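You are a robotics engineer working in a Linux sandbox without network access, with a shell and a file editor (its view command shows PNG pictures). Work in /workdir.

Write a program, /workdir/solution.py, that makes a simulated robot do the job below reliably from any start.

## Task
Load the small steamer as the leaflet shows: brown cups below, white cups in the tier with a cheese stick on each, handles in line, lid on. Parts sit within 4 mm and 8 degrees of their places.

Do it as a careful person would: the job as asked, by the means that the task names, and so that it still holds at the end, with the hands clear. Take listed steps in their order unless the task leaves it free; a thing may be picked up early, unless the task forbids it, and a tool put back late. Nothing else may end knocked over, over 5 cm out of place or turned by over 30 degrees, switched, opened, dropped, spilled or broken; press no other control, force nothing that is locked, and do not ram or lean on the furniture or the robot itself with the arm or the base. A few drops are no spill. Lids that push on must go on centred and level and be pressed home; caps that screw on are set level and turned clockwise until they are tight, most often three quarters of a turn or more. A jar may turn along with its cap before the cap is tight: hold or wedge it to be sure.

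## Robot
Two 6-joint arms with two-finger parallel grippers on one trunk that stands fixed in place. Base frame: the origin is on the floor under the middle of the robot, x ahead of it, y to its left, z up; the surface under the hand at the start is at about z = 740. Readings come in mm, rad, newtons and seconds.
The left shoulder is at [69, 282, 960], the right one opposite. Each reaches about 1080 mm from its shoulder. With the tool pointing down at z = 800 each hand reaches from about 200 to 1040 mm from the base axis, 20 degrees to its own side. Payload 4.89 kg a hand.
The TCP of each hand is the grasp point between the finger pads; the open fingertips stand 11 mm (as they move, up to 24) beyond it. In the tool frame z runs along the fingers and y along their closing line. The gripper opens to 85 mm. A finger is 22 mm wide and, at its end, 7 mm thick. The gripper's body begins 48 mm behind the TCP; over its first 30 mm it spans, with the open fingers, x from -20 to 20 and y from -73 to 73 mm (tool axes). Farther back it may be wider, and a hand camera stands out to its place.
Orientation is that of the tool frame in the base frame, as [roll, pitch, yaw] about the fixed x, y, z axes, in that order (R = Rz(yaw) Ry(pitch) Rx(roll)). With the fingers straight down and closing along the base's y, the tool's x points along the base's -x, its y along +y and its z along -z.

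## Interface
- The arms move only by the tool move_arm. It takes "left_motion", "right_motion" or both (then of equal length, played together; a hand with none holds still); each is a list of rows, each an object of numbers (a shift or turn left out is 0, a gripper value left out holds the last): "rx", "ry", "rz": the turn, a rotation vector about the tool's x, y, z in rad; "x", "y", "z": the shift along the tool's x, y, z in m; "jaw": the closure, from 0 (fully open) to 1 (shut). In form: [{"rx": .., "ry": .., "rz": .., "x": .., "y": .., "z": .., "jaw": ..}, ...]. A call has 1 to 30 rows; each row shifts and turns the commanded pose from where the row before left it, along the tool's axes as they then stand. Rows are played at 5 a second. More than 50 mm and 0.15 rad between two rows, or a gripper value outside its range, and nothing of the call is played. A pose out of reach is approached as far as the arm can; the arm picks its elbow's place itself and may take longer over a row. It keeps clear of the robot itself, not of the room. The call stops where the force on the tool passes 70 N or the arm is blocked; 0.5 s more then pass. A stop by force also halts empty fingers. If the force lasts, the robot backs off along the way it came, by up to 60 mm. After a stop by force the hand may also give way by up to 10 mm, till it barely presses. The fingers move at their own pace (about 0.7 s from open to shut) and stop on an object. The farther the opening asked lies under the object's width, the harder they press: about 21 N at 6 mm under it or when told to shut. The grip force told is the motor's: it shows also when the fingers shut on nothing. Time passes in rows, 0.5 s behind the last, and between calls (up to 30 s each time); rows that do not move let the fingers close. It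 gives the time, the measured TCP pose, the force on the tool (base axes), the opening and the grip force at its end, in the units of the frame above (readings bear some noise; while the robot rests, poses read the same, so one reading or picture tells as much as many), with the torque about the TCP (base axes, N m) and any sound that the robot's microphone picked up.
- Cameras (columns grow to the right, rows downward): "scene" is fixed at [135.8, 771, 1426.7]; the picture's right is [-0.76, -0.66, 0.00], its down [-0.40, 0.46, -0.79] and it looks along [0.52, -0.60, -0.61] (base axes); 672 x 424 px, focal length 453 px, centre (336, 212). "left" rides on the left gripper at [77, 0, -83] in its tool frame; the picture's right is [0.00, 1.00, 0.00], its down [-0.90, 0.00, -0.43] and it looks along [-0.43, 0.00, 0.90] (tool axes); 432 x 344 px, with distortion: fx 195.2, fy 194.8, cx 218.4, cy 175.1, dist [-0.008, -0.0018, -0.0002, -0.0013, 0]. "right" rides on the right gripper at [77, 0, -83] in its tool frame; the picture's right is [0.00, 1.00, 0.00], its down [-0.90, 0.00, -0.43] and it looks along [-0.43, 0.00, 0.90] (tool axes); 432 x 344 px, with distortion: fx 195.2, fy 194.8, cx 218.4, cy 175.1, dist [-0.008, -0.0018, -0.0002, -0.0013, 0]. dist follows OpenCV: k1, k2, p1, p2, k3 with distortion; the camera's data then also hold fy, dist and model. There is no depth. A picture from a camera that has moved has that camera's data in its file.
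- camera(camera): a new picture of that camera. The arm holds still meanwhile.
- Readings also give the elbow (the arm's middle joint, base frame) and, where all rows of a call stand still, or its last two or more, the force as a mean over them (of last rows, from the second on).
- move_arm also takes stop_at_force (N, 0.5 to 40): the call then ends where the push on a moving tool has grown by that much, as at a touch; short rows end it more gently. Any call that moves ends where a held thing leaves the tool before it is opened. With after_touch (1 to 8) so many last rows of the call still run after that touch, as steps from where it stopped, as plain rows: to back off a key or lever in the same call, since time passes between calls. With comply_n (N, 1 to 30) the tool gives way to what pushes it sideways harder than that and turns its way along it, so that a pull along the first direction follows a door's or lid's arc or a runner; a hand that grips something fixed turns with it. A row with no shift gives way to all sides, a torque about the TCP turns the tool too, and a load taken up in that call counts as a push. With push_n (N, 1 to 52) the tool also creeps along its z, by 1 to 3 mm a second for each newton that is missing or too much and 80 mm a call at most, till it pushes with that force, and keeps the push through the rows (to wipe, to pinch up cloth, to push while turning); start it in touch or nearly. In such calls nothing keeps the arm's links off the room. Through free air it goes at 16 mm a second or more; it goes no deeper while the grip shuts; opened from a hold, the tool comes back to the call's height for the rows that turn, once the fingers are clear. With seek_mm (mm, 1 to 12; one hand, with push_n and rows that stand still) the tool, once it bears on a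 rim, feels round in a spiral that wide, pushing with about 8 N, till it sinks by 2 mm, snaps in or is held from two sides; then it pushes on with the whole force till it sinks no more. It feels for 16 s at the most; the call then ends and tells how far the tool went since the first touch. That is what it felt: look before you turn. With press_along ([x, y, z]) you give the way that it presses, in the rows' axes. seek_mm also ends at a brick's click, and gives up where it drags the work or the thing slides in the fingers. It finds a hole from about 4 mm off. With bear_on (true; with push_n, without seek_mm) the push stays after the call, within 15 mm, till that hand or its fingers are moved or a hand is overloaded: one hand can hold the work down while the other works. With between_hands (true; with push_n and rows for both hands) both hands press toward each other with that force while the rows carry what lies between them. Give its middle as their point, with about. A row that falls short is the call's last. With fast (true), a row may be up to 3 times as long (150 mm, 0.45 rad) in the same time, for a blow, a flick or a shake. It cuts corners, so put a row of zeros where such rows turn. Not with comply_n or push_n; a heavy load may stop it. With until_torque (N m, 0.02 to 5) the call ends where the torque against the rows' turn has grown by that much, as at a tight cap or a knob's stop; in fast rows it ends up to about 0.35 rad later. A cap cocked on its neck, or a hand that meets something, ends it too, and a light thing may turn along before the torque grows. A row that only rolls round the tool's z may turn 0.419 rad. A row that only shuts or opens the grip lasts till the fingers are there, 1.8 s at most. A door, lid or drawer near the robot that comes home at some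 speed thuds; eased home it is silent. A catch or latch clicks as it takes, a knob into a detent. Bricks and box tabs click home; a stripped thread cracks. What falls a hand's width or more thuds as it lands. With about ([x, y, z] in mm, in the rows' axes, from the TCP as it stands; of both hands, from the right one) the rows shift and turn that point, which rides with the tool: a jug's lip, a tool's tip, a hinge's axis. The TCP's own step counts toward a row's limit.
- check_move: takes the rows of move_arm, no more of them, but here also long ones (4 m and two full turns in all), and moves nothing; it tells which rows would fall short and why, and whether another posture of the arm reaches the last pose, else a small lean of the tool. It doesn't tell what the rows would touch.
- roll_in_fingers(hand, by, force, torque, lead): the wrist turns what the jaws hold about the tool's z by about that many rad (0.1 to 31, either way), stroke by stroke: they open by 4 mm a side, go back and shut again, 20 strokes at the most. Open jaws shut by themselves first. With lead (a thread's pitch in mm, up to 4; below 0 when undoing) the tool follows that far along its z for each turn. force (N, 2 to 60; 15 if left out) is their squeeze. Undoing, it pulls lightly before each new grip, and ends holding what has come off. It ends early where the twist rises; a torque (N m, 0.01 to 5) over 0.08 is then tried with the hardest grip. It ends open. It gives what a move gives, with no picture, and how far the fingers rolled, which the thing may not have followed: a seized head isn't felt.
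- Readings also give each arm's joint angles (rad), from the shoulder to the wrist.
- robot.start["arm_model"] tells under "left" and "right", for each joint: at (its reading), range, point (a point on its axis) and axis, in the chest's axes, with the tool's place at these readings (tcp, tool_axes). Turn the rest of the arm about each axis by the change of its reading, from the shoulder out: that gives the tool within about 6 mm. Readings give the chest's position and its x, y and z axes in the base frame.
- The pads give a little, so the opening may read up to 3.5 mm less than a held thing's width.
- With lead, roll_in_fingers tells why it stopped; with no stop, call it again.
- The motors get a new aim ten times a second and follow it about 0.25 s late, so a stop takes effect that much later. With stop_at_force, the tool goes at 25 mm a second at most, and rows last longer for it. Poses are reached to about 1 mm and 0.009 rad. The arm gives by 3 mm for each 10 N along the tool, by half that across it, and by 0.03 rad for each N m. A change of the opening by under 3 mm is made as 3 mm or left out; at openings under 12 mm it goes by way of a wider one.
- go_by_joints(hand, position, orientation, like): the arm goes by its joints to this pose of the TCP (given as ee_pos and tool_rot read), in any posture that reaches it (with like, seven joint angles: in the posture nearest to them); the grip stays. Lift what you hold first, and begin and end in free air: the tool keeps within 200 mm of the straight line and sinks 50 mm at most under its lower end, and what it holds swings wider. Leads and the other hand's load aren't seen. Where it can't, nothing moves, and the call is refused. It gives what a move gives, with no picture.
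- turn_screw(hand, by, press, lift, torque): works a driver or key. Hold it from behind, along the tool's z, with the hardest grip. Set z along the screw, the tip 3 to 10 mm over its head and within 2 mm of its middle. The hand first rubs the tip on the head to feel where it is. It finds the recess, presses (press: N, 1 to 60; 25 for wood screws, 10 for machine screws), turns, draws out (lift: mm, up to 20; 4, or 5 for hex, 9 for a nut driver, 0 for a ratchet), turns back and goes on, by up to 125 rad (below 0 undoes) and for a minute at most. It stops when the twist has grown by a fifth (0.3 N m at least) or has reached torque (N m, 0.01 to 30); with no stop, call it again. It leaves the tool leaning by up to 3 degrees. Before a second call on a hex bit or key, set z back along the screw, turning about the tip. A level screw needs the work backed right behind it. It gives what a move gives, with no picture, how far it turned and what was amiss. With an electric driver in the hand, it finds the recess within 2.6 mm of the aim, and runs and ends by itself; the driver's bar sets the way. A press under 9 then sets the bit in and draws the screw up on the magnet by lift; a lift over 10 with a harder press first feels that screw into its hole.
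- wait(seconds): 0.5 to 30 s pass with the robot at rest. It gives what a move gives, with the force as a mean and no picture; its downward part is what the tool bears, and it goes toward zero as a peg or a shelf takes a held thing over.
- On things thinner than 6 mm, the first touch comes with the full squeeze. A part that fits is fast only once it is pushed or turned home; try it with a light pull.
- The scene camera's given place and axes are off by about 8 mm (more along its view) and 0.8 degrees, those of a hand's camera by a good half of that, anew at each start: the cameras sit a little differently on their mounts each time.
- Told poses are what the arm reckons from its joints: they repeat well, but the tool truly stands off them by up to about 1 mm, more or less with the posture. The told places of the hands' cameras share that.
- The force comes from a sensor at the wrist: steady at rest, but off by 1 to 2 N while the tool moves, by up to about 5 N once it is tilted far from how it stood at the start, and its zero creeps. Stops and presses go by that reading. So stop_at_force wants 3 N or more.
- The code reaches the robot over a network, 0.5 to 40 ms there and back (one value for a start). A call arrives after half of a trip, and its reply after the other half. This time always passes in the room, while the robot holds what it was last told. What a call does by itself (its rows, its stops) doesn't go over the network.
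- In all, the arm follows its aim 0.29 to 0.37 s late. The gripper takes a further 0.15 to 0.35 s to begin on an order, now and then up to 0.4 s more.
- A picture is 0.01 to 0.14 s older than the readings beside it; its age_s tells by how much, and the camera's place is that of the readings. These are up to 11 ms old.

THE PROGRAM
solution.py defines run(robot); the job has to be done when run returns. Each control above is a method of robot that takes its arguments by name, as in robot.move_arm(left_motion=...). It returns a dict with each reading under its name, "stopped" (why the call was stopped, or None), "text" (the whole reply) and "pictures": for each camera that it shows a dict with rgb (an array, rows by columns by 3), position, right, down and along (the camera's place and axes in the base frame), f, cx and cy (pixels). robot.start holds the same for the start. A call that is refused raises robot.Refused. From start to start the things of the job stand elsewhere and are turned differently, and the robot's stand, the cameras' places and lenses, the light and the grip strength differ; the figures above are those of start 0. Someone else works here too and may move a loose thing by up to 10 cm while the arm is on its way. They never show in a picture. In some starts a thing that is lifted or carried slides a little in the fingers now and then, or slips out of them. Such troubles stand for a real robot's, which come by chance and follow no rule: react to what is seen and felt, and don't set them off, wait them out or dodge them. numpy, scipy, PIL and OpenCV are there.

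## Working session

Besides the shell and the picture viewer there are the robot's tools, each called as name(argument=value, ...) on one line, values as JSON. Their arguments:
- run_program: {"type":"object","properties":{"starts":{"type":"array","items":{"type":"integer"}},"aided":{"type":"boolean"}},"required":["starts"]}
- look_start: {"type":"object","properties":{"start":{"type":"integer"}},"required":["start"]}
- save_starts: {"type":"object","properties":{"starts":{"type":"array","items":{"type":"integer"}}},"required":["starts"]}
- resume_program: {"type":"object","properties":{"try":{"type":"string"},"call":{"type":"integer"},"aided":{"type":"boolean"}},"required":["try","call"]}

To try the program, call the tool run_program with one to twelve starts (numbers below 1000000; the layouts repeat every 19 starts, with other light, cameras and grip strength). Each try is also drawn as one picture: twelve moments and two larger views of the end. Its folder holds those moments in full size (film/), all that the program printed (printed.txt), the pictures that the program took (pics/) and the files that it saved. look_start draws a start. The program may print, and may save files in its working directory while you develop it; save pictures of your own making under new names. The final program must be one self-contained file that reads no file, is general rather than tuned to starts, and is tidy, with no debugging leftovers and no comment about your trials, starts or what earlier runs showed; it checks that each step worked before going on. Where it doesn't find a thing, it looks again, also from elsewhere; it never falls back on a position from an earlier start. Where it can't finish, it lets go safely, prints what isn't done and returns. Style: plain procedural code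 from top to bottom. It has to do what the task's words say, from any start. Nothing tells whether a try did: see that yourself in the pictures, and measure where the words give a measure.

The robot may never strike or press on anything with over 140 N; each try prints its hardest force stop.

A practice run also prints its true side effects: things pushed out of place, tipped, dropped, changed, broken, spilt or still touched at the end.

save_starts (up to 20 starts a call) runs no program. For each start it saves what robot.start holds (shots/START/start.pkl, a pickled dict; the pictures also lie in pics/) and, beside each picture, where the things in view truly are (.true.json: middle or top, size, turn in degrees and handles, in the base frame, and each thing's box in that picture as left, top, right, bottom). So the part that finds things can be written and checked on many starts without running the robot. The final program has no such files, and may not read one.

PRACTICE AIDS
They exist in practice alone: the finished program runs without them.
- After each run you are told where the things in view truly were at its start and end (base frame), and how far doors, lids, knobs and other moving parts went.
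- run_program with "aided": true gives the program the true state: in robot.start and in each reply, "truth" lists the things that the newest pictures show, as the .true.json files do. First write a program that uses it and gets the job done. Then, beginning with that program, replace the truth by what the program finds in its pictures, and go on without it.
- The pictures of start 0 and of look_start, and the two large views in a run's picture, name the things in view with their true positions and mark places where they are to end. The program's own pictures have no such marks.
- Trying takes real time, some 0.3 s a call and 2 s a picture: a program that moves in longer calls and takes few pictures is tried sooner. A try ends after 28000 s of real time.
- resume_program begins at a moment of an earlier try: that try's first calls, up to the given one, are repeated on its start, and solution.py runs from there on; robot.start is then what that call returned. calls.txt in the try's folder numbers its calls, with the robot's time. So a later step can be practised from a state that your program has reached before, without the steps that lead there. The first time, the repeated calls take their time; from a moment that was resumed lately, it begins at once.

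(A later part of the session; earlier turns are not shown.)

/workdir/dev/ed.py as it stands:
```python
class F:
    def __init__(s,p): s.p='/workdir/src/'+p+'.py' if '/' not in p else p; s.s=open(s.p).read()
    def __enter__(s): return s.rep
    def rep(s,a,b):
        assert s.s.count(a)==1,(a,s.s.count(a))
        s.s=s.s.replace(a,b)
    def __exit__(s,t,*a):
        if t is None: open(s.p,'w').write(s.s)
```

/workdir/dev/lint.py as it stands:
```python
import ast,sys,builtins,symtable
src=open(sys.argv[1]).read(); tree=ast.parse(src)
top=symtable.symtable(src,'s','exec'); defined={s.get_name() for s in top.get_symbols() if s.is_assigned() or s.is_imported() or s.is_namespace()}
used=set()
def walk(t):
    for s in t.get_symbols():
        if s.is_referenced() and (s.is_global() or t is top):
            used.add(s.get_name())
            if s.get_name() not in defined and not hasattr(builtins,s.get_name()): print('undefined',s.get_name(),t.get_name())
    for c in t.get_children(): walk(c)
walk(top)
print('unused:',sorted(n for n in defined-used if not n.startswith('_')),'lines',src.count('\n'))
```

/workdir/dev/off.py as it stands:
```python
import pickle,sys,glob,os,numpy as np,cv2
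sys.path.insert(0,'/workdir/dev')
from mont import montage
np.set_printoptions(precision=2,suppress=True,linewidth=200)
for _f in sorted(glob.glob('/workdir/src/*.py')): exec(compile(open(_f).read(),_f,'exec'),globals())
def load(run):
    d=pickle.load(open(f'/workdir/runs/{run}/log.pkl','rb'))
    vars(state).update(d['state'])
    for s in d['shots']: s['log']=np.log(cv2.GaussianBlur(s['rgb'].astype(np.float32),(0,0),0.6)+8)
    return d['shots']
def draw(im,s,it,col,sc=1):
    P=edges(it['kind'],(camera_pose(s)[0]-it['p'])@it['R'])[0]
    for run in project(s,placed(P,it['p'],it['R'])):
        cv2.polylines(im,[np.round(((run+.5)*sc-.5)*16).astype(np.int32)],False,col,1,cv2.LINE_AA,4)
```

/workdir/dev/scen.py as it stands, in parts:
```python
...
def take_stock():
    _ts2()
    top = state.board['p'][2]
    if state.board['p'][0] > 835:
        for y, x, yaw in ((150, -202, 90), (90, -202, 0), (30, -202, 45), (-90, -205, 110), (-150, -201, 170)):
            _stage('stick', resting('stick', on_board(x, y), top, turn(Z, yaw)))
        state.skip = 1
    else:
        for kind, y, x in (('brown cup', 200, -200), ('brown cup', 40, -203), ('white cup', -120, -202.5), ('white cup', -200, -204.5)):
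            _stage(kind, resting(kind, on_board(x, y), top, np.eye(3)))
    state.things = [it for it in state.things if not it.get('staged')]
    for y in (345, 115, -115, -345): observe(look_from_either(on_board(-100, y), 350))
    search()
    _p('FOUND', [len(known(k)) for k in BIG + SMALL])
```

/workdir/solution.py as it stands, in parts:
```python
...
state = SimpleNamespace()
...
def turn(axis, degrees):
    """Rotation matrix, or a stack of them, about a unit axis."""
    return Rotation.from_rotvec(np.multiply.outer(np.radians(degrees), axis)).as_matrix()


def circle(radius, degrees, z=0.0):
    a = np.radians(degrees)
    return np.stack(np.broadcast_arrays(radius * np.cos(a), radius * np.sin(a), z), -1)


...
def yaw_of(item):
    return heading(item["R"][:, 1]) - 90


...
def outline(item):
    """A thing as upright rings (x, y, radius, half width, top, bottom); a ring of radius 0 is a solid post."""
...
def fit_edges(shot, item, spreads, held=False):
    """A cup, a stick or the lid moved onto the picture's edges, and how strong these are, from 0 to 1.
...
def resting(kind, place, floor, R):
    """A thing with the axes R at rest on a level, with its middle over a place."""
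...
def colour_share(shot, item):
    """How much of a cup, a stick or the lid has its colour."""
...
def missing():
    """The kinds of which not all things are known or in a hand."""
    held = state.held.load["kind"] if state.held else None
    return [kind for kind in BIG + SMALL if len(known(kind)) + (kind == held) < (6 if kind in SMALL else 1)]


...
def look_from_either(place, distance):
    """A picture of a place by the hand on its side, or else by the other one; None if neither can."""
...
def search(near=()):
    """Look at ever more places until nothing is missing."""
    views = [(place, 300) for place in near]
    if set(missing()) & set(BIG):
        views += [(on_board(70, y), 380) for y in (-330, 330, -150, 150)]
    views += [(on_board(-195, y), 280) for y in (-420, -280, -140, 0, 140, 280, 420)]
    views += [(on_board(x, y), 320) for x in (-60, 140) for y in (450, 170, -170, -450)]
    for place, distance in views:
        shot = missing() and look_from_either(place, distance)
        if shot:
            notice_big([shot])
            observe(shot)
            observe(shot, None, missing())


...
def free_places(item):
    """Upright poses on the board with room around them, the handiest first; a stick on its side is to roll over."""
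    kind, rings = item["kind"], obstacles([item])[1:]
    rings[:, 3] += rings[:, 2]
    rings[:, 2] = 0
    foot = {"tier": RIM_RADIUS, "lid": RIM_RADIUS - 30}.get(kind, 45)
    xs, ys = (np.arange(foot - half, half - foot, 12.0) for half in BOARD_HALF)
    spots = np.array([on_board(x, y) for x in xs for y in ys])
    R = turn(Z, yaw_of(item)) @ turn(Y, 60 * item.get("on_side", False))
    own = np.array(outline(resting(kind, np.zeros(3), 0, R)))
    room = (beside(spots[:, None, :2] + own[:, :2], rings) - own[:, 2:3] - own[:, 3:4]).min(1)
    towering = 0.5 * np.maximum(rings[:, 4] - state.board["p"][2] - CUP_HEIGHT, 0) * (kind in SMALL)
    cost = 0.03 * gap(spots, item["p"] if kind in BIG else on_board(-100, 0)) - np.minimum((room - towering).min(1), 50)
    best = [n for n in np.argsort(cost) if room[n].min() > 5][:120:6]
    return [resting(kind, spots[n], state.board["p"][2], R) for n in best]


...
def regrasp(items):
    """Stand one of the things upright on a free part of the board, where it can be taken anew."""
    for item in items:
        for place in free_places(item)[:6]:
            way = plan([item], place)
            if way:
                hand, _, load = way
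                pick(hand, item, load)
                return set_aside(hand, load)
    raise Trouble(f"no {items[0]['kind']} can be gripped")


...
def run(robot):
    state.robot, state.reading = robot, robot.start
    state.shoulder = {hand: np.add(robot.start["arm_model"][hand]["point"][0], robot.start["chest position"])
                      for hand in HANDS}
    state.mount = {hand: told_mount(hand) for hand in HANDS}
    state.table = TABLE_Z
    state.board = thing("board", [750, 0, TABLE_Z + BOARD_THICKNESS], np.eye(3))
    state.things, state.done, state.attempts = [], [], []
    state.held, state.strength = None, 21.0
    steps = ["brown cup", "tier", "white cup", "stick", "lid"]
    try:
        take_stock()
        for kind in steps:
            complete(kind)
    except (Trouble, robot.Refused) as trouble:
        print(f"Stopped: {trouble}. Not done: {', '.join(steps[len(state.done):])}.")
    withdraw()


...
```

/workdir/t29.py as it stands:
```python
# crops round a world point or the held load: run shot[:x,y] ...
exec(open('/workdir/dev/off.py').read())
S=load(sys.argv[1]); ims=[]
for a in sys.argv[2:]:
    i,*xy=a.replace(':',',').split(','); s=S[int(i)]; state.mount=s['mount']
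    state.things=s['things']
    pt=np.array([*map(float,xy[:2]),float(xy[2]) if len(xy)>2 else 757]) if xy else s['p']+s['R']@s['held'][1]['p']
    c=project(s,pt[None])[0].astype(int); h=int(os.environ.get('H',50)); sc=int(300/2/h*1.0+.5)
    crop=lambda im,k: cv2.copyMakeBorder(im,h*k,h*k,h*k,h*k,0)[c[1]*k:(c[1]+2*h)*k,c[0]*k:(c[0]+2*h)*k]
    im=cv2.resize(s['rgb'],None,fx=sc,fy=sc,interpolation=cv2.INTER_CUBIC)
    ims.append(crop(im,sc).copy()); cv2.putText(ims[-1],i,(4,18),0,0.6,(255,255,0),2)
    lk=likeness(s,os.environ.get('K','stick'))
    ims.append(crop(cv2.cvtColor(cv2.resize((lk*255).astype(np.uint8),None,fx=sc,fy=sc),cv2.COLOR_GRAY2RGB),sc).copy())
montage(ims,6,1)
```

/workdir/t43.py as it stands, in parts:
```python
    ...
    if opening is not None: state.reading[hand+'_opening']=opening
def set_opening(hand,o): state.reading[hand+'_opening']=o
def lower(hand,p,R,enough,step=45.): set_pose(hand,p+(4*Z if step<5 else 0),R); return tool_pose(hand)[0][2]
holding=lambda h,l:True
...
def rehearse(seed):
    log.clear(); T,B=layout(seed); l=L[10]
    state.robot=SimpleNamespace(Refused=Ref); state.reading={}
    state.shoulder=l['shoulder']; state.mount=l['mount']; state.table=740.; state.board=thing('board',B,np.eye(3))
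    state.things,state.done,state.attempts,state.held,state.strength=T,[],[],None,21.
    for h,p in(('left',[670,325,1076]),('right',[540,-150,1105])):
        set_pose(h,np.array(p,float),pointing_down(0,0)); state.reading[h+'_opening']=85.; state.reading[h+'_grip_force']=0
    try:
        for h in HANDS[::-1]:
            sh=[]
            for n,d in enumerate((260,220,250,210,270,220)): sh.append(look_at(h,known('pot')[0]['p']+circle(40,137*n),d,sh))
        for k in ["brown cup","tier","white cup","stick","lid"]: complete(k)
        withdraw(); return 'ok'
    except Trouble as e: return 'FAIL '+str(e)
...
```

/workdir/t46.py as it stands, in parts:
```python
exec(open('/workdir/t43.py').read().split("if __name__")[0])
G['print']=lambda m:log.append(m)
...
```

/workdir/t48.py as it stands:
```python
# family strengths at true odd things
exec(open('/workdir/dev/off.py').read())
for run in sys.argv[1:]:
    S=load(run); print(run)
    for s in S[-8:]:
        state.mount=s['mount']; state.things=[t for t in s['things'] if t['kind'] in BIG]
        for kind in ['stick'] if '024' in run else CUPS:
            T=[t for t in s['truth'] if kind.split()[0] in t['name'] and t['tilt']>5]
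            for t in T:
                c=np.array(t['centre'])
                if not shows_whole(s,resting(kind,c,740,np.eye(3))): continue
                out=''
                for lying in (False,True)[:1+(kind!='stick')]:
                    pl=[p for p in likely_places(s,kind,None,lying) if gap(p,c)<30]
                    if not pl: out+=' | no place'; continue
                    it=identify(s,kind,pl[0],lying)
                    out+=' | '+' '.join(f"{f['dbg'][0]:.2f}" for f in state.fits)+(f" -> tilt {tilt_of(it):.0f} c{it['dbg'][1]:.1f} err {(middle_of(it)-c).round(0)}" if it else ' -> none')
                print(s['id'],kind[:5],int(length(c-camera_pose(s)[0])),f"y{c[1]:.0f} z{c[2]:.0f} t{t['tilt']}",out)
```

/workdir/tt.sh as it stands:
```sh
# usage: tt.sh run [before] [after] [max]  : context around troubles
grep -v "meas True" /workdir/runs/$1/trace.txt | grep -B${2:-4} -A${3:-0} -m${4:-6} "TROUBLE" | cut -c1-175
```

```bash
cd /workdir && python3 - <<'E'
import sys,re; sys.path.insert(0,'dev')
from ed import F
with F('c_see') as rep:
    rep('''    needed, colour = EVIDENCE[kind][lying]
''','''    needed, colour = (LYING_EVIDENCE if lying else EVIDENCE)[kind]
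''')
with F('a_head') as rep:
    rep('''# The least edge strength and share of its colour that a small thing must show: upright, and lying.
EVIDENCE = {"brown cup": ((0.5, 0.15), (0.45, 0.6)), "white cup": ((0.2, 0.6), (0.45, 0.8)), "stick": ((0.62, 0.5),) * 2}
''','''# The least edge strength and share of its colour that a small thing must show.
EVIDENCE = {"brown cup": (0.5, 0.15), "white cup": (0.2, 0.6), "stick": (0.62, 0.5)}
LYING_EVIDENCE = {"brown cup": (0.45, 0.6), "white cup": (0.45, 0.8), "stick": (0.62, 0.5)}
''')
E
sed -i "s/f\"{f\['dbg'\]\[0\]:.2f}\"/f\"{f['dbg'][0]:.2f}\/{f['dbg'][1]:.2f}\"/" t48.py; python3 t48.py 025_start15 | grep white | cut -c1-150; rm -f v.png; K="white cup" H=50 python3 t29.py 025_start15 26:582,85,761 27:582,85,761 29:582,85,761
```

```text
24 white 338 y85 z761 t81  | no place | 0.69/0.97 0.11/0.72 -> tilt 81 c1.0 err [-1.  0. -0.]
26 white 292 y8 z761 t80  | no place | 0.61/0.99 0.10/0.59 -> tilt 81 c1.0 err [-0. -1. -0.]
26 white 271 y85 z761 t81  | no place | 0.59/0.14 0.11/0.93 -> none
27 white 186 y85 z761 t81  | no place | 0.47/0.73 0.05/0.92 -> none
28 white 275 y8 z761 t80  | no place | 0.50/1.00 0.07/0.72 -> tilt 81 c1.0 err [-0. -1. -0.]
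28 white 298 y85 z761 t81  | no place | 0.46/0.24 0.11/0.69 -> none
29 white 186 y8 z761 t80  | no place | 0.57/1.00 0.09/0.72 -> tilt 81 c1.0 err [-0. -1. -0.]
29 white 218 y85 z761 t81  | no place | 0.40/0.45 0.09/0.52 -> none
30 white 391 y85 z761 t81  | no place | 0.69/1.00 0.17/0.97 -> tilt 81 c1.0 err [-1.  0. -0.]
31 white 348 y8 z761 t80  | no place | 0.66/1.00 0.14/0.95 -> tilt 81 c1.0 err [-1. -1. -0.]
31 white 360 y85 z761 t81  | no place | 0.65/1.00 0.17/0.90 -> tilt 81 c1.0 err [-1. -1. -0.]
```

View /workdir/v.png

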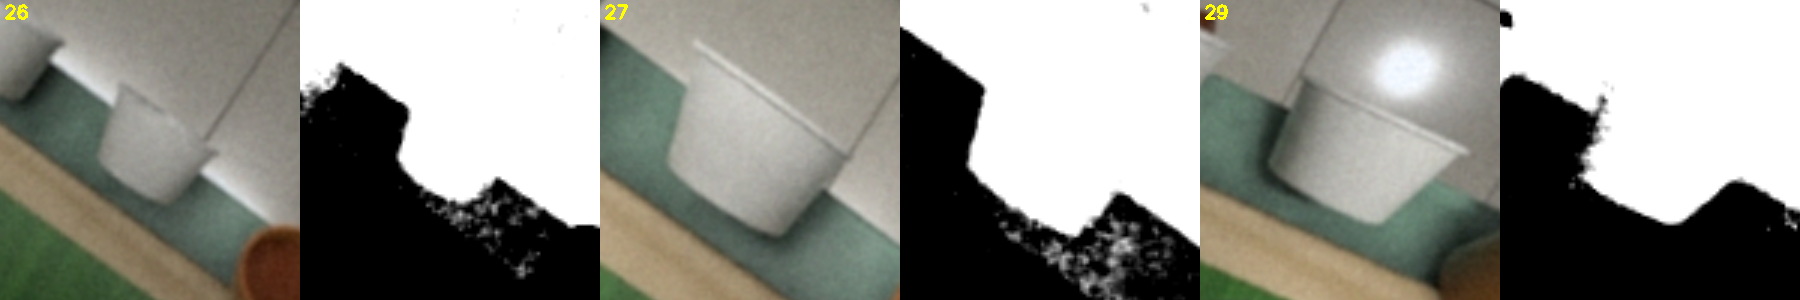

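```bash
cd /workdir && python3 - <<'E'
import sys,re; sys.path.insert(0,'dev')
from ed import F
with F('c_see') as rep:
    rep('''        item = max((fit_edges(shot, guess, spreads) for guess in guesses), key=lambda fit: fit[1])[0]
''','''        fits = [fit_edges(shot, guess, spreads) for guess in guesses]
        item = max(fits, key=lambda fit: fit[1] + 0.5 * colour_share(shot, fit[0]))[0]
''')
E
python3 t48.py 025_start15 | grep "white.*y85" | cut -c1-150;  cat src/*.py dev/wrap.py dev/scen.py > solution.py && python3 dev/lint.py solution.py
```

```text
24 white 338 y85 z761 t81  | no place | 0.69/0.97 0.11/0.72 -> tilt 81 c1.0 err [-1.  0. -0.]
26 white 271 y85 z761 t81  | no place | 0.49/1.00 0.11/0.93 -> tilt 81 c1.0 err [-0. -1. -0.]
27 white 186 y85 z761 t81  | no place | 0.47/0.73 0.05/0.92 -> none
28 white 298 y85 z761 t81  | no place | 0.55/1.00 0.11/0.69 -> tilt 81 c1.0 err [-0. -1. -0.]
29 white 218 y85 z761 t81  | no place | 0.41/0.91 0.09/0.52 -> none
30 white 391 y85 z761 t81  | no place | 0.69/1.00 0.17/0.97 -> tilt 81 c1.0 err [-1.  0. -0.]
31 white 360 y85 z761 t81  | no place | 0.65/1.00 0.17/0.90 -> tilt 81 c1.0 err [-1. -1. -0.]
unused: [] lines 1789
```

run_program(starts=[10,2], aided=true)

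```text
start 10: the program ran to its end; ended at 1365 s after 661 calls; force stops 0; side effects: none; picture: runs/027_start10/film.png
truly, at the start (base frame, mm): small steamer pot middle [926.0, 78.0, 814.0], turned -90.0 degrees; small steamer tier middle [929.0, 393.0, 785.0], turned -68.0 degrees; small steamer lid middle [929.0, -227.0, 806.0], turned -90.0 degrees; brown batter cup middle [693.0, 292.0, 767.0], turned 153.0 degrees; white batter cup middle [701.0, -167.0, 767.0], turned -90.0 degrees; cheese stick middle [713.0, 162.0, 757.0], turned 123.0 degrees; brown batter cup middle [701.0, 403.0, 767.0], turned -90.0 degrees; white batter cup middle [701.0, -247.0, 767.0], turned -90.0 degrees; cheese stick middle [771.0, 166.0, 757.0], turned 169.0 degrees; brown batter cup middle [701.0, 483.0, 767.0], turned -90.0 degrees; white batter cup middle [706.0, -351.0, 767.0], turned -33.0 degrees; cheese stick middle [667.0, -16.0, 757.0], turned 69.0 degrees; brown batter cup middle [779.0, 323.0, 767.0], turned -90.0 degrees; white batter cup middle [779.0, -167.0, 767.0], turned -90.0 degrees; cheese stick middle [781.0, 75.0, 757.0], turned 84.0 degrees; brown batter cup middle [779.0, 403.0, 767.0], turned -90.0 degrees
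truly, at the end (base frame, mm): small steamer pot middle [926.0, 78.0, 814.0], turned -90.0 degrees; small steamer tier middle [926.0, 79.0, 900.0], turned -90.0 degrees; small steamer lid middle [927.0, 80.0, 978.0], turned -75.0 degrees; white batter cup middle [979.0, 110.0, 886.0], turned -120.0 degrees; cheese stick middle [927.0, 140.0, 901.0], turned 90.0 degrees; white batter cup middle [927.0, 140.0, 886.0], turned -90.0 degrees; cheese stick middle [978.0, 50.0, 901.0], turned -30.0 degrees; white batter cup middle [926.0, 19.0, 886.0], turned -55.0 degrees; cheese stick middle [874.0, 48.0, 901.0], turned -150.0 degrees; white batter cup middle [980.0, 50.0, 886.0], turned -81.0 degrees; cheese stick middle [927.0, 20.0, 901.0], turned 90.0 degrees; white batter cup middle [875.0, 109.0, 886.0], turned -97.0 degrees; white batter cup middle [874.0, 49.0, 886.0], turned -37.0 degrees; cheese stick middle [979.0, 109.0, 901.0], turned -150.0 degrees; purple puto pack middle [846.0, -635.0, 762.0], turned 3.0 degrees
Trouble: the stick cannot be gripped as planned.
Trouble: the stick cannot be gripped as planned.
cpu 180.0

start 2: the program ran to its end; ended at 1962 s after 620 calls; force stops 0; side effects: brown cup on the floor; picture: runs/027_start2/film.png
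truly, at the start (base frame, mm): small steamer pot middle [873.0, -62.0, 814.0], turned -91.0 degrees; small steamer tier middle [879.0, 252.0, 785.0], turned -69.0 degrees; small steamer lid middle [873.0, -368.0, 806.0], turned -91.0 degrees; brown batter cup middle [650.0, 185.0, 767.0], turned -91.0 degrees; white batter cup middle [633.0, -346.0, 767.0], turned 83.0 degrees; cheese stick middle [665.0, -8.0, 757.0], turned -99.0 degrees; brown batter cup middle [651.0, 265.0, 767.0], turned -91.0 degrees; white batter cup middle [649.0, -231.0, 767.0], turned -7.0 degrees; cheese stick middle [669.0, 125.0, 757.0], turned -15.0 degrees; brown batter cup middle [651.0, 345.0, 767.0], turned -91.0 degrees; white batter cup middle [616.0, -477.0, 767.0], turned -145.0 degrees; cheese stick middle [627.0, -24.0, 757.0], turned 148.0 degrees; brown batter cup middle [728.0, 184.0, 767.0], turned -91.0 degrees; white batter cup middle [724.0, -306.0, 767.0], turned -91.0 degrees; cheese stick middle [681.0, -52.0, 757.0], turned 19.0 degrees; brown batter cup middle [729.0, 264.0, 767.0], turned -91.0 degrees
truly, at the end (base frame, mm): small steamer pot middle [873.0, -62.0, 814.0], turned -91.0 degrees; small steamer tier middle [879.0, 252.0, 785.0], turned -69.0 degrees; small steamer lid middle [873.0, -368.0, 806.0], turned -91.0 degrees; brown batter cup middle [924.0, -93.0, 837.0], turned -68.0 degrees; white batter cup middle [594.0, -257.0, 762.0], turned 136.0 degrees; cheese stick middle [665.0, -8.0, 757.0], turned -99.0 degrees; brown batter cup middle [926.0, -32.0, 837.0], turned -91.0 degrees; white batter cup middle [649.0, -231.0, 767.0], turned -7.0 degrees; cheese stick middle [669.0, 125.0, 757.0], turned -15.0 degrees; white batter cup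 middle [594.0, -178.0, 762.0], turned -139.0 degrees; cheese stick middle [630.0, -26.0, 757.0], turned 150.0 degrees; brown batter cup middle [822.0, -93.0, 837.0], turned -153.0 degrees; white batter cup middle [724.0, -306.0, 767.0], turned -91.0 degrees; cheese stick middle [681.0, -52.0, 757.0], turned 19.0 degrees; brown batter cup middle [872.0, -123.0, 837.0], turned -53.0 degrees; white batter cup middle [723.0, -386.0, 767.0], turned -91.0 degrees
Trouble: a brown cup is missing.
Trouble: a brown cup is missing.
Trouble: a brown cup is missing.
Trouble: a brown cup is missing.
Trouble: a brown cup is missing.
Trouble: a brown cup is missing.
Trouble: a brown cup is missing.
Trouble: a brown cup is missing.
Trouble: a brown cup is missing.
Trouble: a brown cup is missing.
Stopped: placing the brown cup keeps failing. Not done: brown cup, tier, white cup, stick, lid.
cpu 762.6
```

```bash
cd /workdir && grep -v "meas True" runs/027_start2/trace.txt | sed -n '1,60p' | grep -v "jaw\|load" | cut -c1-150 | head -34; echo; grep -v "meas True" runs/027_start10/trace.txt | grep -A400 "DONE white" | grep "PICK\|TROUBLE\|jaw [89]\|NEW\|GONE\|DONE\|^.*     stick" | cut -c1-140 | tail -n +2
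```

```text
[ 43 s17 121] STOCK [1, 1, 1, 6, 6, 6] 33.0
[ 43 s17 121] PICK left brown cup [729.5 179.9 752. ] handicap 0.0 tilt 0 w 48.6
[ 47 s18 144]   item [-0.4  2.4  0. ] brown cup [729.2 182.3 752. ] [0.79, 0.89] err[ 1.2 -1.7  0. ] tilt 0/0 
[ 56 s18 160]   STOP row 2 (left hand): the force on the tool cha [608.9, 142.3, 790.6] [0.0, 0.0, 1.2] 48.0
[ 58 s18 166] STAGED brown cup [608.5 141.9 752. ]
[ 58 s18 166] PICK left brown cup [653.5 346.7 752. ] handicap 0.0 tilt 0 w 48.6
[ 62 s19 170]   item [-1.  -3.5  0. ] brown cup [652.5 343.1 752. ] [0.8, 0.91] err[ 1.5 -1.9  0. ] tilt 0/0 
[ 71 s19 186]   STOP row 2 (left hand): the force on the tool cha [604.4, -18.3, 800.5] [-0.4, -0.3, 1.3] 48.0
[ 72 s19 190]   STOP row 1 (left hand): the force on the tool cha [604.2, -18.1, 800.4] [-0.3, -0.8, 1.8] 48.0
[ 72 s19 191]   LOWER 2 calls; over enough 8.5 step 45.0
[ 74 s19 194] STAGED brown cup [604.1 -18.  752. ]
[ 74 s19 194] PICK right white cup [ 615.7 -477.1  752. ] handicap 0.0 tilt 0 w 48.6
[ 79 s20 202]   item [-0.   0.1  0. ] white cup [ 615.7 -477.   752. ] [0.53, 1.0] err[-0.3  0.   0. ] tilt 0/0 
[ 88 s20 218]   STOP row 2 (right hand): the force on the tool ch [603.0, -178.2, 789.9] [0.0, 0.6, 0.1] 48.7
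[ 90 s20 226] STAGED white cup [ 603.2 -178.   752. ]
[ 90 s20 226] PICK right white cup [ 633.1 -345.9  752. ] handicap 0.0 tilt 0 w 48.6
[ 94 s21 229]   item [-0.1  0.1  0. ] white cup [ 633.  -345.8  752. ] [0.49, 1.0] err[0.  0.2 0. ] tilt 0/0 
[105 s21 251] STAGED white cup [ 600.5 -258.   752. ]
[118 s26 286]   + NEW white cup [ 600.8 -258.3  750.6] [0.47, 1.0] err[-1.  -1.5  1.4] tilt 31/32
[120 s27 294]   + NEW white cup [ 601.8 -178.2  750.6] [0.49, 0.99] err[ 0.1 -0.4  1.5] tilt 31/32
[127 s30 327]   + NEW brown cup [596.9 137.2 758.3] [0.99, 0.89] err[ 1.2  1.1 -0.4] tilt 81/81
[150 s40 425] FOUND [1, 1, 1, 5, 6, 6]
[150 s40 425] PICK right brown cup [652.  185.4 752. ] handicap 0.02 tilt 15 w 48.6
[153 s41 435]   item [-1.3 -1.5  0. ] brown cup [650.7 183.9 752. ] [0.85, 0.86] err[ 0.7 -1.1  0. ] tilt 0/0 
[167 s43 461]   item [-1.   0.1 -0.8] brown cup [923.7 -92.6 821.5] [0.9, 0.58] err[-0.3  0.4 -0.5] tilt 0/0 GOAL d[-0.5  0.5  0. ] yaw+0.0
[167 s43 461] PICK right brown cup [653.8 266.2 752. ] handicap 0.06 tilt 25 w 48.6
[171 s44 473]   item [-4.5 -2.4  0. ] brown cup [649.3 263.8 752. ] [0.86, 0.81] err[-1.7 -1.2  0. ] tilt 0/0 
[185 s46 499]   item [ 1.3  1.2 -0.7] brown cup [926.2 -32.  821.5] [0.93, 0.61] err[ 0.2  0.  -0.5] tilt 0/0 GOAL d[1.1 1.  0. ] yaw-0.0
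[185 s46 499] PICK right brown cup [728.5 262.5 752. ] handicap 0.19 tilt 15 w 48.6
[188 s47 507]   item [0.4 0.6 0. ] brown cup [728.9 263.1 752. ] [0.69, 0.98] err[-0.1 -0.9  0. ] tilt 0/0 
[202 s49 532]   item [-0.1 -1.4 -0.7] brown cup [ 871.6 -123.8  820.7] [0.85, 0.87] err[-0.4 -0.8 -1.3] tilt 0/0 GOAL d[-0.4 -0.9  0. ] yaw-0.0
[202 s49 532] PICK left brown cup [729.7 345.4 752. ] handicap 0.17 tilt 15 w 48.6
[206 s50 544]   item [-1.2 -2.   0. ] brown cup [728.5 343.4 752. ] [0.88, 0.87] err[147.5 206.4   6. ] tilt 0/81 
[220 s52 568]   item [ 1.3 -0.4 -0.7] brown cup [874.6  -3.4 821.5] [0.94, 0.73] err[-51.4  28.6  -0.5] tilt 0/0 GOAL d[ 1.  -0.8  0. ] yaw-0.0

[382 s71 836] PICK right stick [653.6 229.4 746.9] handicap 0.04 tilt 15 w 13.0
[401 s74 878] PICK left stick [655.9 171.7 746.7] handicap 0.02 tilt 10 w 13.0
[406 s75 891] TROUBLE the stick cannot be gripped as planned
[412 s77 907] PICK right stick [656.6 168.8 743.7] handicap 1.54 tilt 20 w 24.0
[415 s78 913] TROUBLE the stick cannot be gripped as planned
[420 s80 924] PICK right stick [654.2 169.7 740. ] handicap 1.75 tilt 50 w 24.0
[438 s83 955] PICK left stick [653.  -11.3 746.9] handicap 0.09 tilt 30 w 13.0
[459 s86 996] PICK right stick [655.1 108.1 746.7] handicap 0.04 tilt 20 w 13.0
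[479 s89 1032] PICK right stick [641.2 -64.8 740. ] handicap 1.54 tilt 20 w 24.0
[498 s92 1062] PICK left stick [717.2 -58.  752. ] handicap 0.12 tilt 35 w 13.0
[507 s93 1082]   jaw 9.8 -> 10.6 5.2 N z 780.1 F [0.4, -0.9, 0.1]
[517 s95 1095] PICK left stick [705.1 -34.8 752. ] handicap 1.75 tilt 50 w 24.0
[533 s98 1133] PICK left stick [ 705.  -155.6  752. ] handicap 0.12 tilt 35 w 13.0
[551 s101 1164] PICK left stick [753.1 289.2 752. ] handicap 1.62 tilt 35 w 24.0
[568 s104 1192] PICK left stick [718.8 216.8 752. ] handicap 0.04 tilt 15 w 13.0
[585 s107 1222] PICK left stick [781.  75. 752.] handicap 0.1 tilt 25 w 13.0
[602 s110 1249] PICK left stick [ 763.8 -117.9  752. ] handicap 0.06 tilt 20 w 13.0
[619 s113 1279] PICK left stick [700.7 -34.6 752. ] handicap 0.02 tilt 15 w 13.0
[639 s117 1321] DONE stick
[639 s117 1321]       stick [978.3 108.9 896.1] [0.92, 1.0] err[ 0.3 58.9  0.6] yaw+60 tilt 0/0 GOAL d[ 0.4 -1.   0. ] yaw+0.2
[639 s117 1321]       stick [977.7  50.  896.1] [0.94, 1.0] err[-0.3  0.   0.6] yaw-1 tilt 0/0 GOAL d[-0.7 -0.2  0. ] yaw-0.8
[639 s117 1321]       stick [926.3 140.1 896.1] [0.93, 1.0] err[-0.7  0.1  0.6] yaw+1 tilt 0/0 GOAL d[ 0.  -0.1  0. ] yaw+0.6
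[639 s117 1321]       stick [926.9  20.5 896.1] [0.9, 1.0] err[-0.1  0.5  0.6] yaw-2 tilt 0/0 GOAL d[0.8 0.5 0. ] yaw-1.5
[639 s117 1321]       stick [875.  110.7 896.1] [0.91, 1.0] err[-52.  -29.3   0.6] yaw+60 tilt 0/0 GOAL d[0.4 0.8 0. ] yaw+0.2
[639 s117 1321]       stick [874.1  49.1 896.1] [0.91, 1.0] err[0.1 1.1 0.6] yaw-1 tilt 0/0 GOAL d[ 0.5 -0.5  0. ] yaw-0.8
[641 s118 1324] PICK right lid [ 928.7 -226.1  752. ] handicap 0.16 tilt 40 w 33.0
[659 s121 1359] DONE lid
```

```bash
cd /workdir && python3 - <<'E'
import sys,re; sys.path.insert(0,'dev')
from ed import F
with F('f_job') as rep:
    rep('''    R = turn(Z, yaw_of(item)) @ turn(Y, 60 * item.get("on_side", False))
    own = np.array(outline(resting(kind, np.zeros(3), 0, R)))
''','''    axes = turn(Z, [90, yaw_of(item)] if kind == "stick" else [yaw_of(item)]) @ turn(Y, 60 * item.get("on_side", 0))
    own = np.array(outline(resting(kind, np.zeros(3), 0, axes[0])))
''')
    rep('''state.board["p"][2], R) for n in best]''','''state.board["p"][2], R) for n in best for R in axes]''')
    rep("for place in free_places(item)[:6]:","for place in free_places(item)[:8]:")
    rep('''    state.held, state.strength = None, 21.0
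''','''    state.held, state.strength, state.searches = None, 21.0, 0
''')
with F('e_track') as rep:
    rep('''    """Look at ever more places until nothing is missing."""
''','''    """Look at ever more places until nothing is missing, each time from a little elsewhere."""
    state.searches += 1
''')
    rep('''        shot = missing() and look_from_either(place, distance)
''','''        shot = missing() and look_from_either(place + circle(30, 137 * state.searches), distance)
''')
with F('/workdir/dev/scen.py') as rep:
    rep("(('brown cup', 200, -200), ('brown cup', 40, -203), ('white cup', -120, -202.5), ('white cup', -200, -204.5))","(('brown cup', 200, -203.5), ('white cup', -120, -202.5), ('white cup', -200, -204.5))")
with F('/workdir/t43.py') as rep:
    rep("T,[],[],None,21.","T,[],[],None,21.; state.searches=0")
    rep("def set_opening(hand,o): state.reading[hand+'_opening']=o","def set_opening(hand,o): state.reading[hand+'_opening']=o\ngrip=lambda h,l:set_opening(h,l['width'])")
E
cat src/*.py dev/wrap.py dev/scen.py > solution.py && python3 dev/lint.py solution.py
```

```text
unused: [] lines 1790
```

run_program(starts=[2,9], aided=true)

```text
start 2: the program ran to its end; ended at 952 s after 480 calls; force stops 0; side effects: none; picture: runs/028_start2/film.png
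truly, at the start (base frame, mm): small steamer pot middle [873.0, -62.0, 814.0], turned -91.0 degrees; small steamer tier middle [879.0, 252.0, 785.0], turned -69.0 degrees; small steamer lid middle [873.0, -368.0, 806.0], turned -91.0 degrees; brown batter cup middle [650.0, 185.0, 767.0], turned -91.0 degrees; white batter cup middle [633.0, -346.0, 767.0], turned 83.0 degrees; cheese stick middle [665.0, -8.0, 757.0], turned -99.0 degrees; brown batter cup middle [651.0, 265.0, 767.0], turned -91.0 degrees; white batter cup middle [649.0, -231.0, 767.0], turned -7.0 degrees; cheese stick middle [669.0, 125.0, 757.0], turned -15.0 degrees; brown batter cup middle [651.0, 345.0, 767.0], turned -91.0 degrees; white batter cup middle [616.0, -477.0, 767.0], turned -145.0 degrees; cheese stick middle [627.0, -24.0, 757.0], turned 148.0 degrees; brown batter cup middle [728.0, 184.0, 767.0], turned -91.0 degrees; white batter cup middle [724.0, -306.0, 767.0], turned -91.0 degrees; cheese stick middle [681.0, -52.0, 757.0], turned 19.0 degrees; brown batter cup middle [729.0, 264.0, 767.0], turned -91.0 degrees
truly, at the end (base frame, mm): small steamer pot middle [873.0, -62.0, 814.0], turned -91.0 degrees; small steamer tier middle [873.0, -62.0, 900.0], turned -90.0 degrees; small steamer lid middle [874.0, -62.0, 978.0], turned -91.0 degrees; white batter cup middle [821.0, -91.0, 886.0], turned 158.0 degrees; white batter cup middle [925.0, -93.0, 886.0], turned -8.0 degrees; cheese stick middle [925.0, -93.0, 901.0], turned -30.0 degrees; white batter cup middle [822.0, -31.0, 886.0], turned 144.0 degrees; cheese stick middle [926.0, -32.0, 901.0], turned -151.0 degrees; white batter cup middle [875.0, -2.0, 886.0], turned -127.0 degrees; white batter cup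 middle [873.0, -121.0, 886.0], turned -54.0 degrees; white batter cup middle [926.0, -31.0, 886.0], turned -151.0 degrees
Trouble: a white cup is missing.
cpu 129.3

start 9: the program ran to its end; ended at 1267 s after 571 calls; force stops 0; side effects: none; picture: runs/028_start9/film.png
truly, at the start (base frame, mm): small steamer pot middle [926.0, 78.0, 814.0], turned -90.0 degrees; small steamer tier middle [929.0, 393.0, 785.0], turned -68.0 degrees; small steamer lid middle [929.0, -227.0, 806.0], turned -90.0 degrees; brown batter cup middle [704.0, 276.0, 767.0], turned 61.0 degrees; white batter cup middle [701.0, -167.0, 767.0], turned -90.0 degrees; cheese stick middle [723.0, 203.0, 757.0], turned -86.0 degrees; brown batter cup middle [683.0, 396.0, 767.0], turned 51.0 degrees; white batter cup middle [701.0, -247.0, 767.0], turned -90.0 degrees; cheese stick middle [761.0, 172.0, 757.0], turned 29.0 degrees; brown batter cup middle [701.0, 483.0, 767.0], turned -90.0 degrees; white batter cup middle [683.0, -343.0, 767.0], turned 56.0 degrees; cheese stick middle [780.0, -4.0, 757.0], turned 124.0 degrees; brown batter cup middle [779.0, 323.0, 767.0], turned -90.0 degrees; white batter cup middle [779.0, -167.0, 767.0], turned -90.0 degrees; cheese stick middle [778.0, -96.0, 757.0], turned 83.0 degrees; brown batter cup middle [760.0, 78.0, 767.0], turned 176.0 degrees
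truly, at the end (base frame, mm): small steamer pot middle [926.0, 78.0, 814.0], turned -90.0 degrees; small steamer tier middle [926.0, 78.0, 900.0], turned -90.0 degrees; small steamer lid middle [929.0, -227.0, 806.0], turned -90.0 degrees; white batter cup middle [978.0, 48.0, 886.0], turned -37.0 degrees; cheese stick middle [650.0, -20.0, 752.0], turned -95.0 degrees; white batter cup middle [926.0, 139.0, 886.0], turned -112.0 degrees; cheese stick middle [755.0, -157.0, 758.0], turned -3.0 degrees; white batter cup middle [926.0, 17.0, 886.0], turned 63.0 degrees; cheese stick middle [729.0, 228.0, 757.0], turned 90.0 degrees; white batter cup middle [978.0, 109.0, 886.0], turned -97.0 degrees; cheese stick middle [767.0, 286.0, 758.0], turned -3.0 degrees; white batter cup middle [874.0, 108.0, 886.0], turned -145.0 degrees; cheese stick middle [731.0, -82.0, 758.0], turned -3.0 degrees; white batter cup middle [876.0, 48.0, 886.0], turned -71.0 degrees; cheese stick middle [674.0, -2.0, 757.0], turned -29.0 degrees; purple puto pack middle [846.0, -635.0, 762.0], turned 3.0 degrees
Trouble: the brown cup is not where it was.
Trouble: the stick cannot be gripped as planned.
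Trouble: the stick was not gripped.
Trouble: the stick was not gripped.
Trouble: the stick cannot be gripped as planned.
Trouble: no stick can be gripped.
Trouble: no stick can be gripped.
Trouble: no stick can be gripped.
Trouble: no stick can be gripped.
Trouble: no stick can be gripped.
Trouble: no stick can be gripped.
Stopped: placing the stick keeps failing. Not done: stick, lid.
cpu 167.9
```

```bash
cd /workdir; wc -l src/*.py; sh tt.sh 028_start9 6 3 8 | head -80
```

```text
  358 src/a_head.py
  241 src/b_cam.py
  360 src/c_see.py
  130 src/d_plan.py
  194 src/e_track.py
  345 src/f_job.py
 1628 total
[200 s38 435] PICK left brown cup [780.2 483.7 752. ] handicap 0.0 tilt 5 w 48.6
[203 s39 441]   item [-0.3 -1.8  0. ] brown cup [779.9 481.9 752. ] [0.81, 0.9] err[-146.1  343.9  -70. ] tilt 0/0 
[206 s39 448]   jaw 41.1 -> 41.5 0.1 N z 790.0 F [0.0, -0.1, 0.2]
[207 s39 449]   jaw 66.6 -> 66.4 0.0 N z 790.0 F [0.1, -0.2, 0.4]
[209 s40 451]   + NEW brown cup [708.1 486.7 752. ] [0.83, 0.8] err[-51.9 408.7  -0. ] tilt 0/0
[209 s40 451]   - GONE brown cup [779.9 481.9 752. ] [0.81, 0.9] err[-146.1  343.9  -70. ] tilt 0/0
[209 s40 451] TROUBLE the brown cup is not where it was
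[209 s40 451] RECOVER
[213 s41 462]   insp pot [926.4  77.7 821.3] 0 err[ 0.4 -0.3  0.2] yaw+0 tilt 0/0 
[216 s42 478]   insp tier [930.1 392.7 755.8] 0 err[ 1.1 -0.3  0.2] yaw-0 tilt 0/0 
--
[408 s76 876]       white cup [926.2  17.2 870.6] [0.56, 1.0] err[ 0.2  0.2 -0.4] tilt 0/0 GOAL d[-1.5 -0.7  0. ] yaw+0.0
[408 s76 876]       white cup [874.3 107.3 870.6] [0.68, 0.96] err[-51.7 -31.7  -0.4] tilt 0/0 GOAL d[-0.4  0.   0. ] yaw+0.0
[408 s76 876]       white cup [877.   47.3 870.6] [0.7, 0.97] err[-49.   30.3  -0.4] tilt 0/0 GOAL d[1.6 0.  0. ] yaw-0.0
[408 s76 876] PICK left stick [650.9 174.  740. ] handicap 1.54 tilt 20 w 24.0
[412 s77 890]   item [ 2.2 -3.2  6.7] stick [653.  170.8 746.7] [0.92, 1.0] err[  3.8 -56.2  -0.4] yaw-81 tilt 27/90 
[414 s78 894]   item [-0.2  0.9 -6.7] stick [652.8 171.7 740. ] [0.89, 1.0] err[  5.8 -56.3  -6.5] yaw-77 tilt 0/90 
[414 s78 894] TROUBLE the stick cannot be gripped as planned
[414 s78 894] RECOVER
[418 s79 906]   insp lid [ 929.1 -228.9  752. ] 0 err[ 0.1 -1.9  0.5] tilt 0/0 
[420 s80 910]   insp tier [926.4  77.8 871.4] 0 err[ 0.4 -0.2  0.8] yaw+1 tilt 0/0 GOAL d[0.4 0.2 0.4] yaw+0.5
--
[462 s87 987]   item [ 1.4  1.4 -1.2] stick [658.3 108.3 746.7] [0.85, 1.0] err[ 0.9 -0.2 -2.1] yaw-15 tilt 39/42 
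[464 s87 991]   jaw 19.0 -> 18.8 0.1 N z 830.9 F [0.7, 0.6, 0.6]
[465 s87 991]   STOP row 2 (left hand): the force on the tool cha [644.9, 100.3, 786.3] [-0.3, 1.0, 1.4] 18.8
[466 s87 994]   STOP row 1 (left hand): the force on the tool cha [644.8, 100.5, 786.2] [0.4, 1.2, 1.1] 18.8
[466 s87 995]   LOWER 2 calls; over enough 14.0 step 45.0
[468 s88 996]   item [-14.5  -1.2  -6.7] stick [643.8 107.1 740. ] [0.87, 1.0] err[ 1.8  0.1 -0.5] yaw+0 tilt 0/90 
[468 s88 996] TROUBLE the stick was not gripped
[468 s88 996] RECOVER
[472 s89 1007]   insp lid [ 929.  -227.2  752. ] 0 err[-0.  -0.2  0.5] tilt 0/0 
[474 s90 1011]   insp tier [926.5  78.5 870.5] 0 err[ 0.5  0.5 -0.1] yaw+1 tilt 0/0 GOAL d[0.4 0.2 0.4] yaw+0.5
--
[493 s93 1049]   item [0.  0.2 0. ] stick [768.1 287.4 752. ] [0.84, 1.0] err[ 1.1  1.4 -0.5] yaw-88 tilt 0/90 
[493 s93 1049] PICK right stick [652.3 -23.2 747.8] handicap 1.54 tilt 20 w 24.0
[498 s94 1059]   item [0. 0. 0.] stick [652.3 -23.2 747.8] [0.83, 1.0] err[ 0.2 -0.9  0.4] yaw-74 tilt 33/90 
[501 s94 1065]   jaw 22.8 -> 23.2 0.2 N z 774.5 F [-1.4, 0.6, 1.0]
[502 s94 1067]   jaw 38.0 -> 38.3 0.1 N z 774.5 F [-1.5, 0.4, 1.1]
[504 s95 1068]   item [0. 0. 0.] stick [652.3 -23.2 747.8] [0.83, 1.0] err[ 0.2 -0.9  0.4] yaw-75 tilt 33/90 
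[504 s95 1068] TROUBLE the stick was not gripped
[504 s95 1068] RECOVER
[507 s96 1076]   insp lid [ 928.9 -227.6  752. ] 0 err[-0.1 -0.6  0.5] tilt 0/0 
[510 s97 1087]   insp tier [926.8  77.3 870.9] 0 err[ 0.8 -0.7  0.3] yaw+0 tilt 0/0 GOAL d[0.4 0.2 0.4] yaw+0.5
[510 s97 1087] PICK left stick [652.3 -23.2 747.8] handicap 1.56 tilt 20 w 24.0
[513 s98 1093]   item [3.5 2.7 4.2] stick [655.8 -20.5 752. ] [0.96, 1.0] err[ 0.3  0.1 -0. ] yaw-46 tilt 90/90 
[513 s98 1093] TROUBLE the stick cannot be gripped as planned
[513 s98 1093] RECOVER
[517 s99 1109]   insp lid [ 929.3 -227.4  752. ] 0 err[ 0.3 -0.4  0.5] tilt 0/0 
[519 s100 1112]   insp tier [926.2  78.9 870.7] 0 err[0.2 0.9 0.1] yaw+1 tilt 0/0 GOAL d[0.4 0.2 0.4] yaw+0.5
[519 s100 1112] PICK left stick [651.7 -73.  740. ] handicap 1.76 tilt 40 w 24.0
[523 s101 1127]   item [0. 0. 0.] stick [651.7 -73.  740. ] [0.93, 0.96] err[-0.3 -2.  -0.5] yaw-5 tilt 0/90 
[526 s101 1134]   jaw 22.8 -> 24.1 4.8 N z 771.8 F [-0.6, 0.3, 1.9]
[531 s102 1141]   load [-0. -0. -0.] [-0.  0.  0.] stick [ 756.9 -157.3  811. ] [0.64, 0.67] err[-0.2  0.7 -0.5] yaw-22 tilt 0/91
[535 s102 1149]   jaw 30.0 -> 29.6 0.1 N z 783.9 F [0.0, 0.6, 0.8]
[538 s103 1152]   item [0. 0. 0.] stick [ 756.1 -156.8  752. ] [0.93, 0.96] err[ 1.1  0.2 -0.5] yaw-87 tilt 0/90 
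[538 s103 1152] TROUBLE no stick can be gripped
[538 s103 1152] RECOVER
[542 s104 1165]   insp lid [ 929.3 -227.2  752. ] 0 err[ 0.3 -0.2  0.5] tilt 0/0 
[545 s105 1178]   insp tier [926.9  77.3 871.2] 0 err[ 0.9 -0.7  0.6] yaw+0 tilt 0/0 GOAL d[0.4 0.2 0.4] yaw+0.5
[545 s105 1178] TROUBLE no stick can be gripped
[545 s105 1178] RECOVER
[548 s106 1193]   insp lid [ 929.1 -226.6  752. ] 0 err[0.1 0.4 0.5] tilt 0/0 
[550 s107 1196]   insp tier [926.3  78.1 871.2] 0 err[0.3 0.1 0.6] yaw+1 tilt 0/0 GOAL d[0.4 0.2 0.4] yaw+0.5
[550 s107 1196] TROUBLE no stick can be gripped
[550 s107 1196] RECOVER
[552 s108 1201]   insp lid [ 928.9 -227.6  752. ] 0 err[-0.1 -0.6  0.5] tilt 0/0 
[554 s109 1204]   insp tier [926.4  78.3 870.8] 0 err[0.4 0.3 0.2] yaw+1 tilt 0/0 GOAL d[0.4 0.2 0.4] yaw+0.5
```

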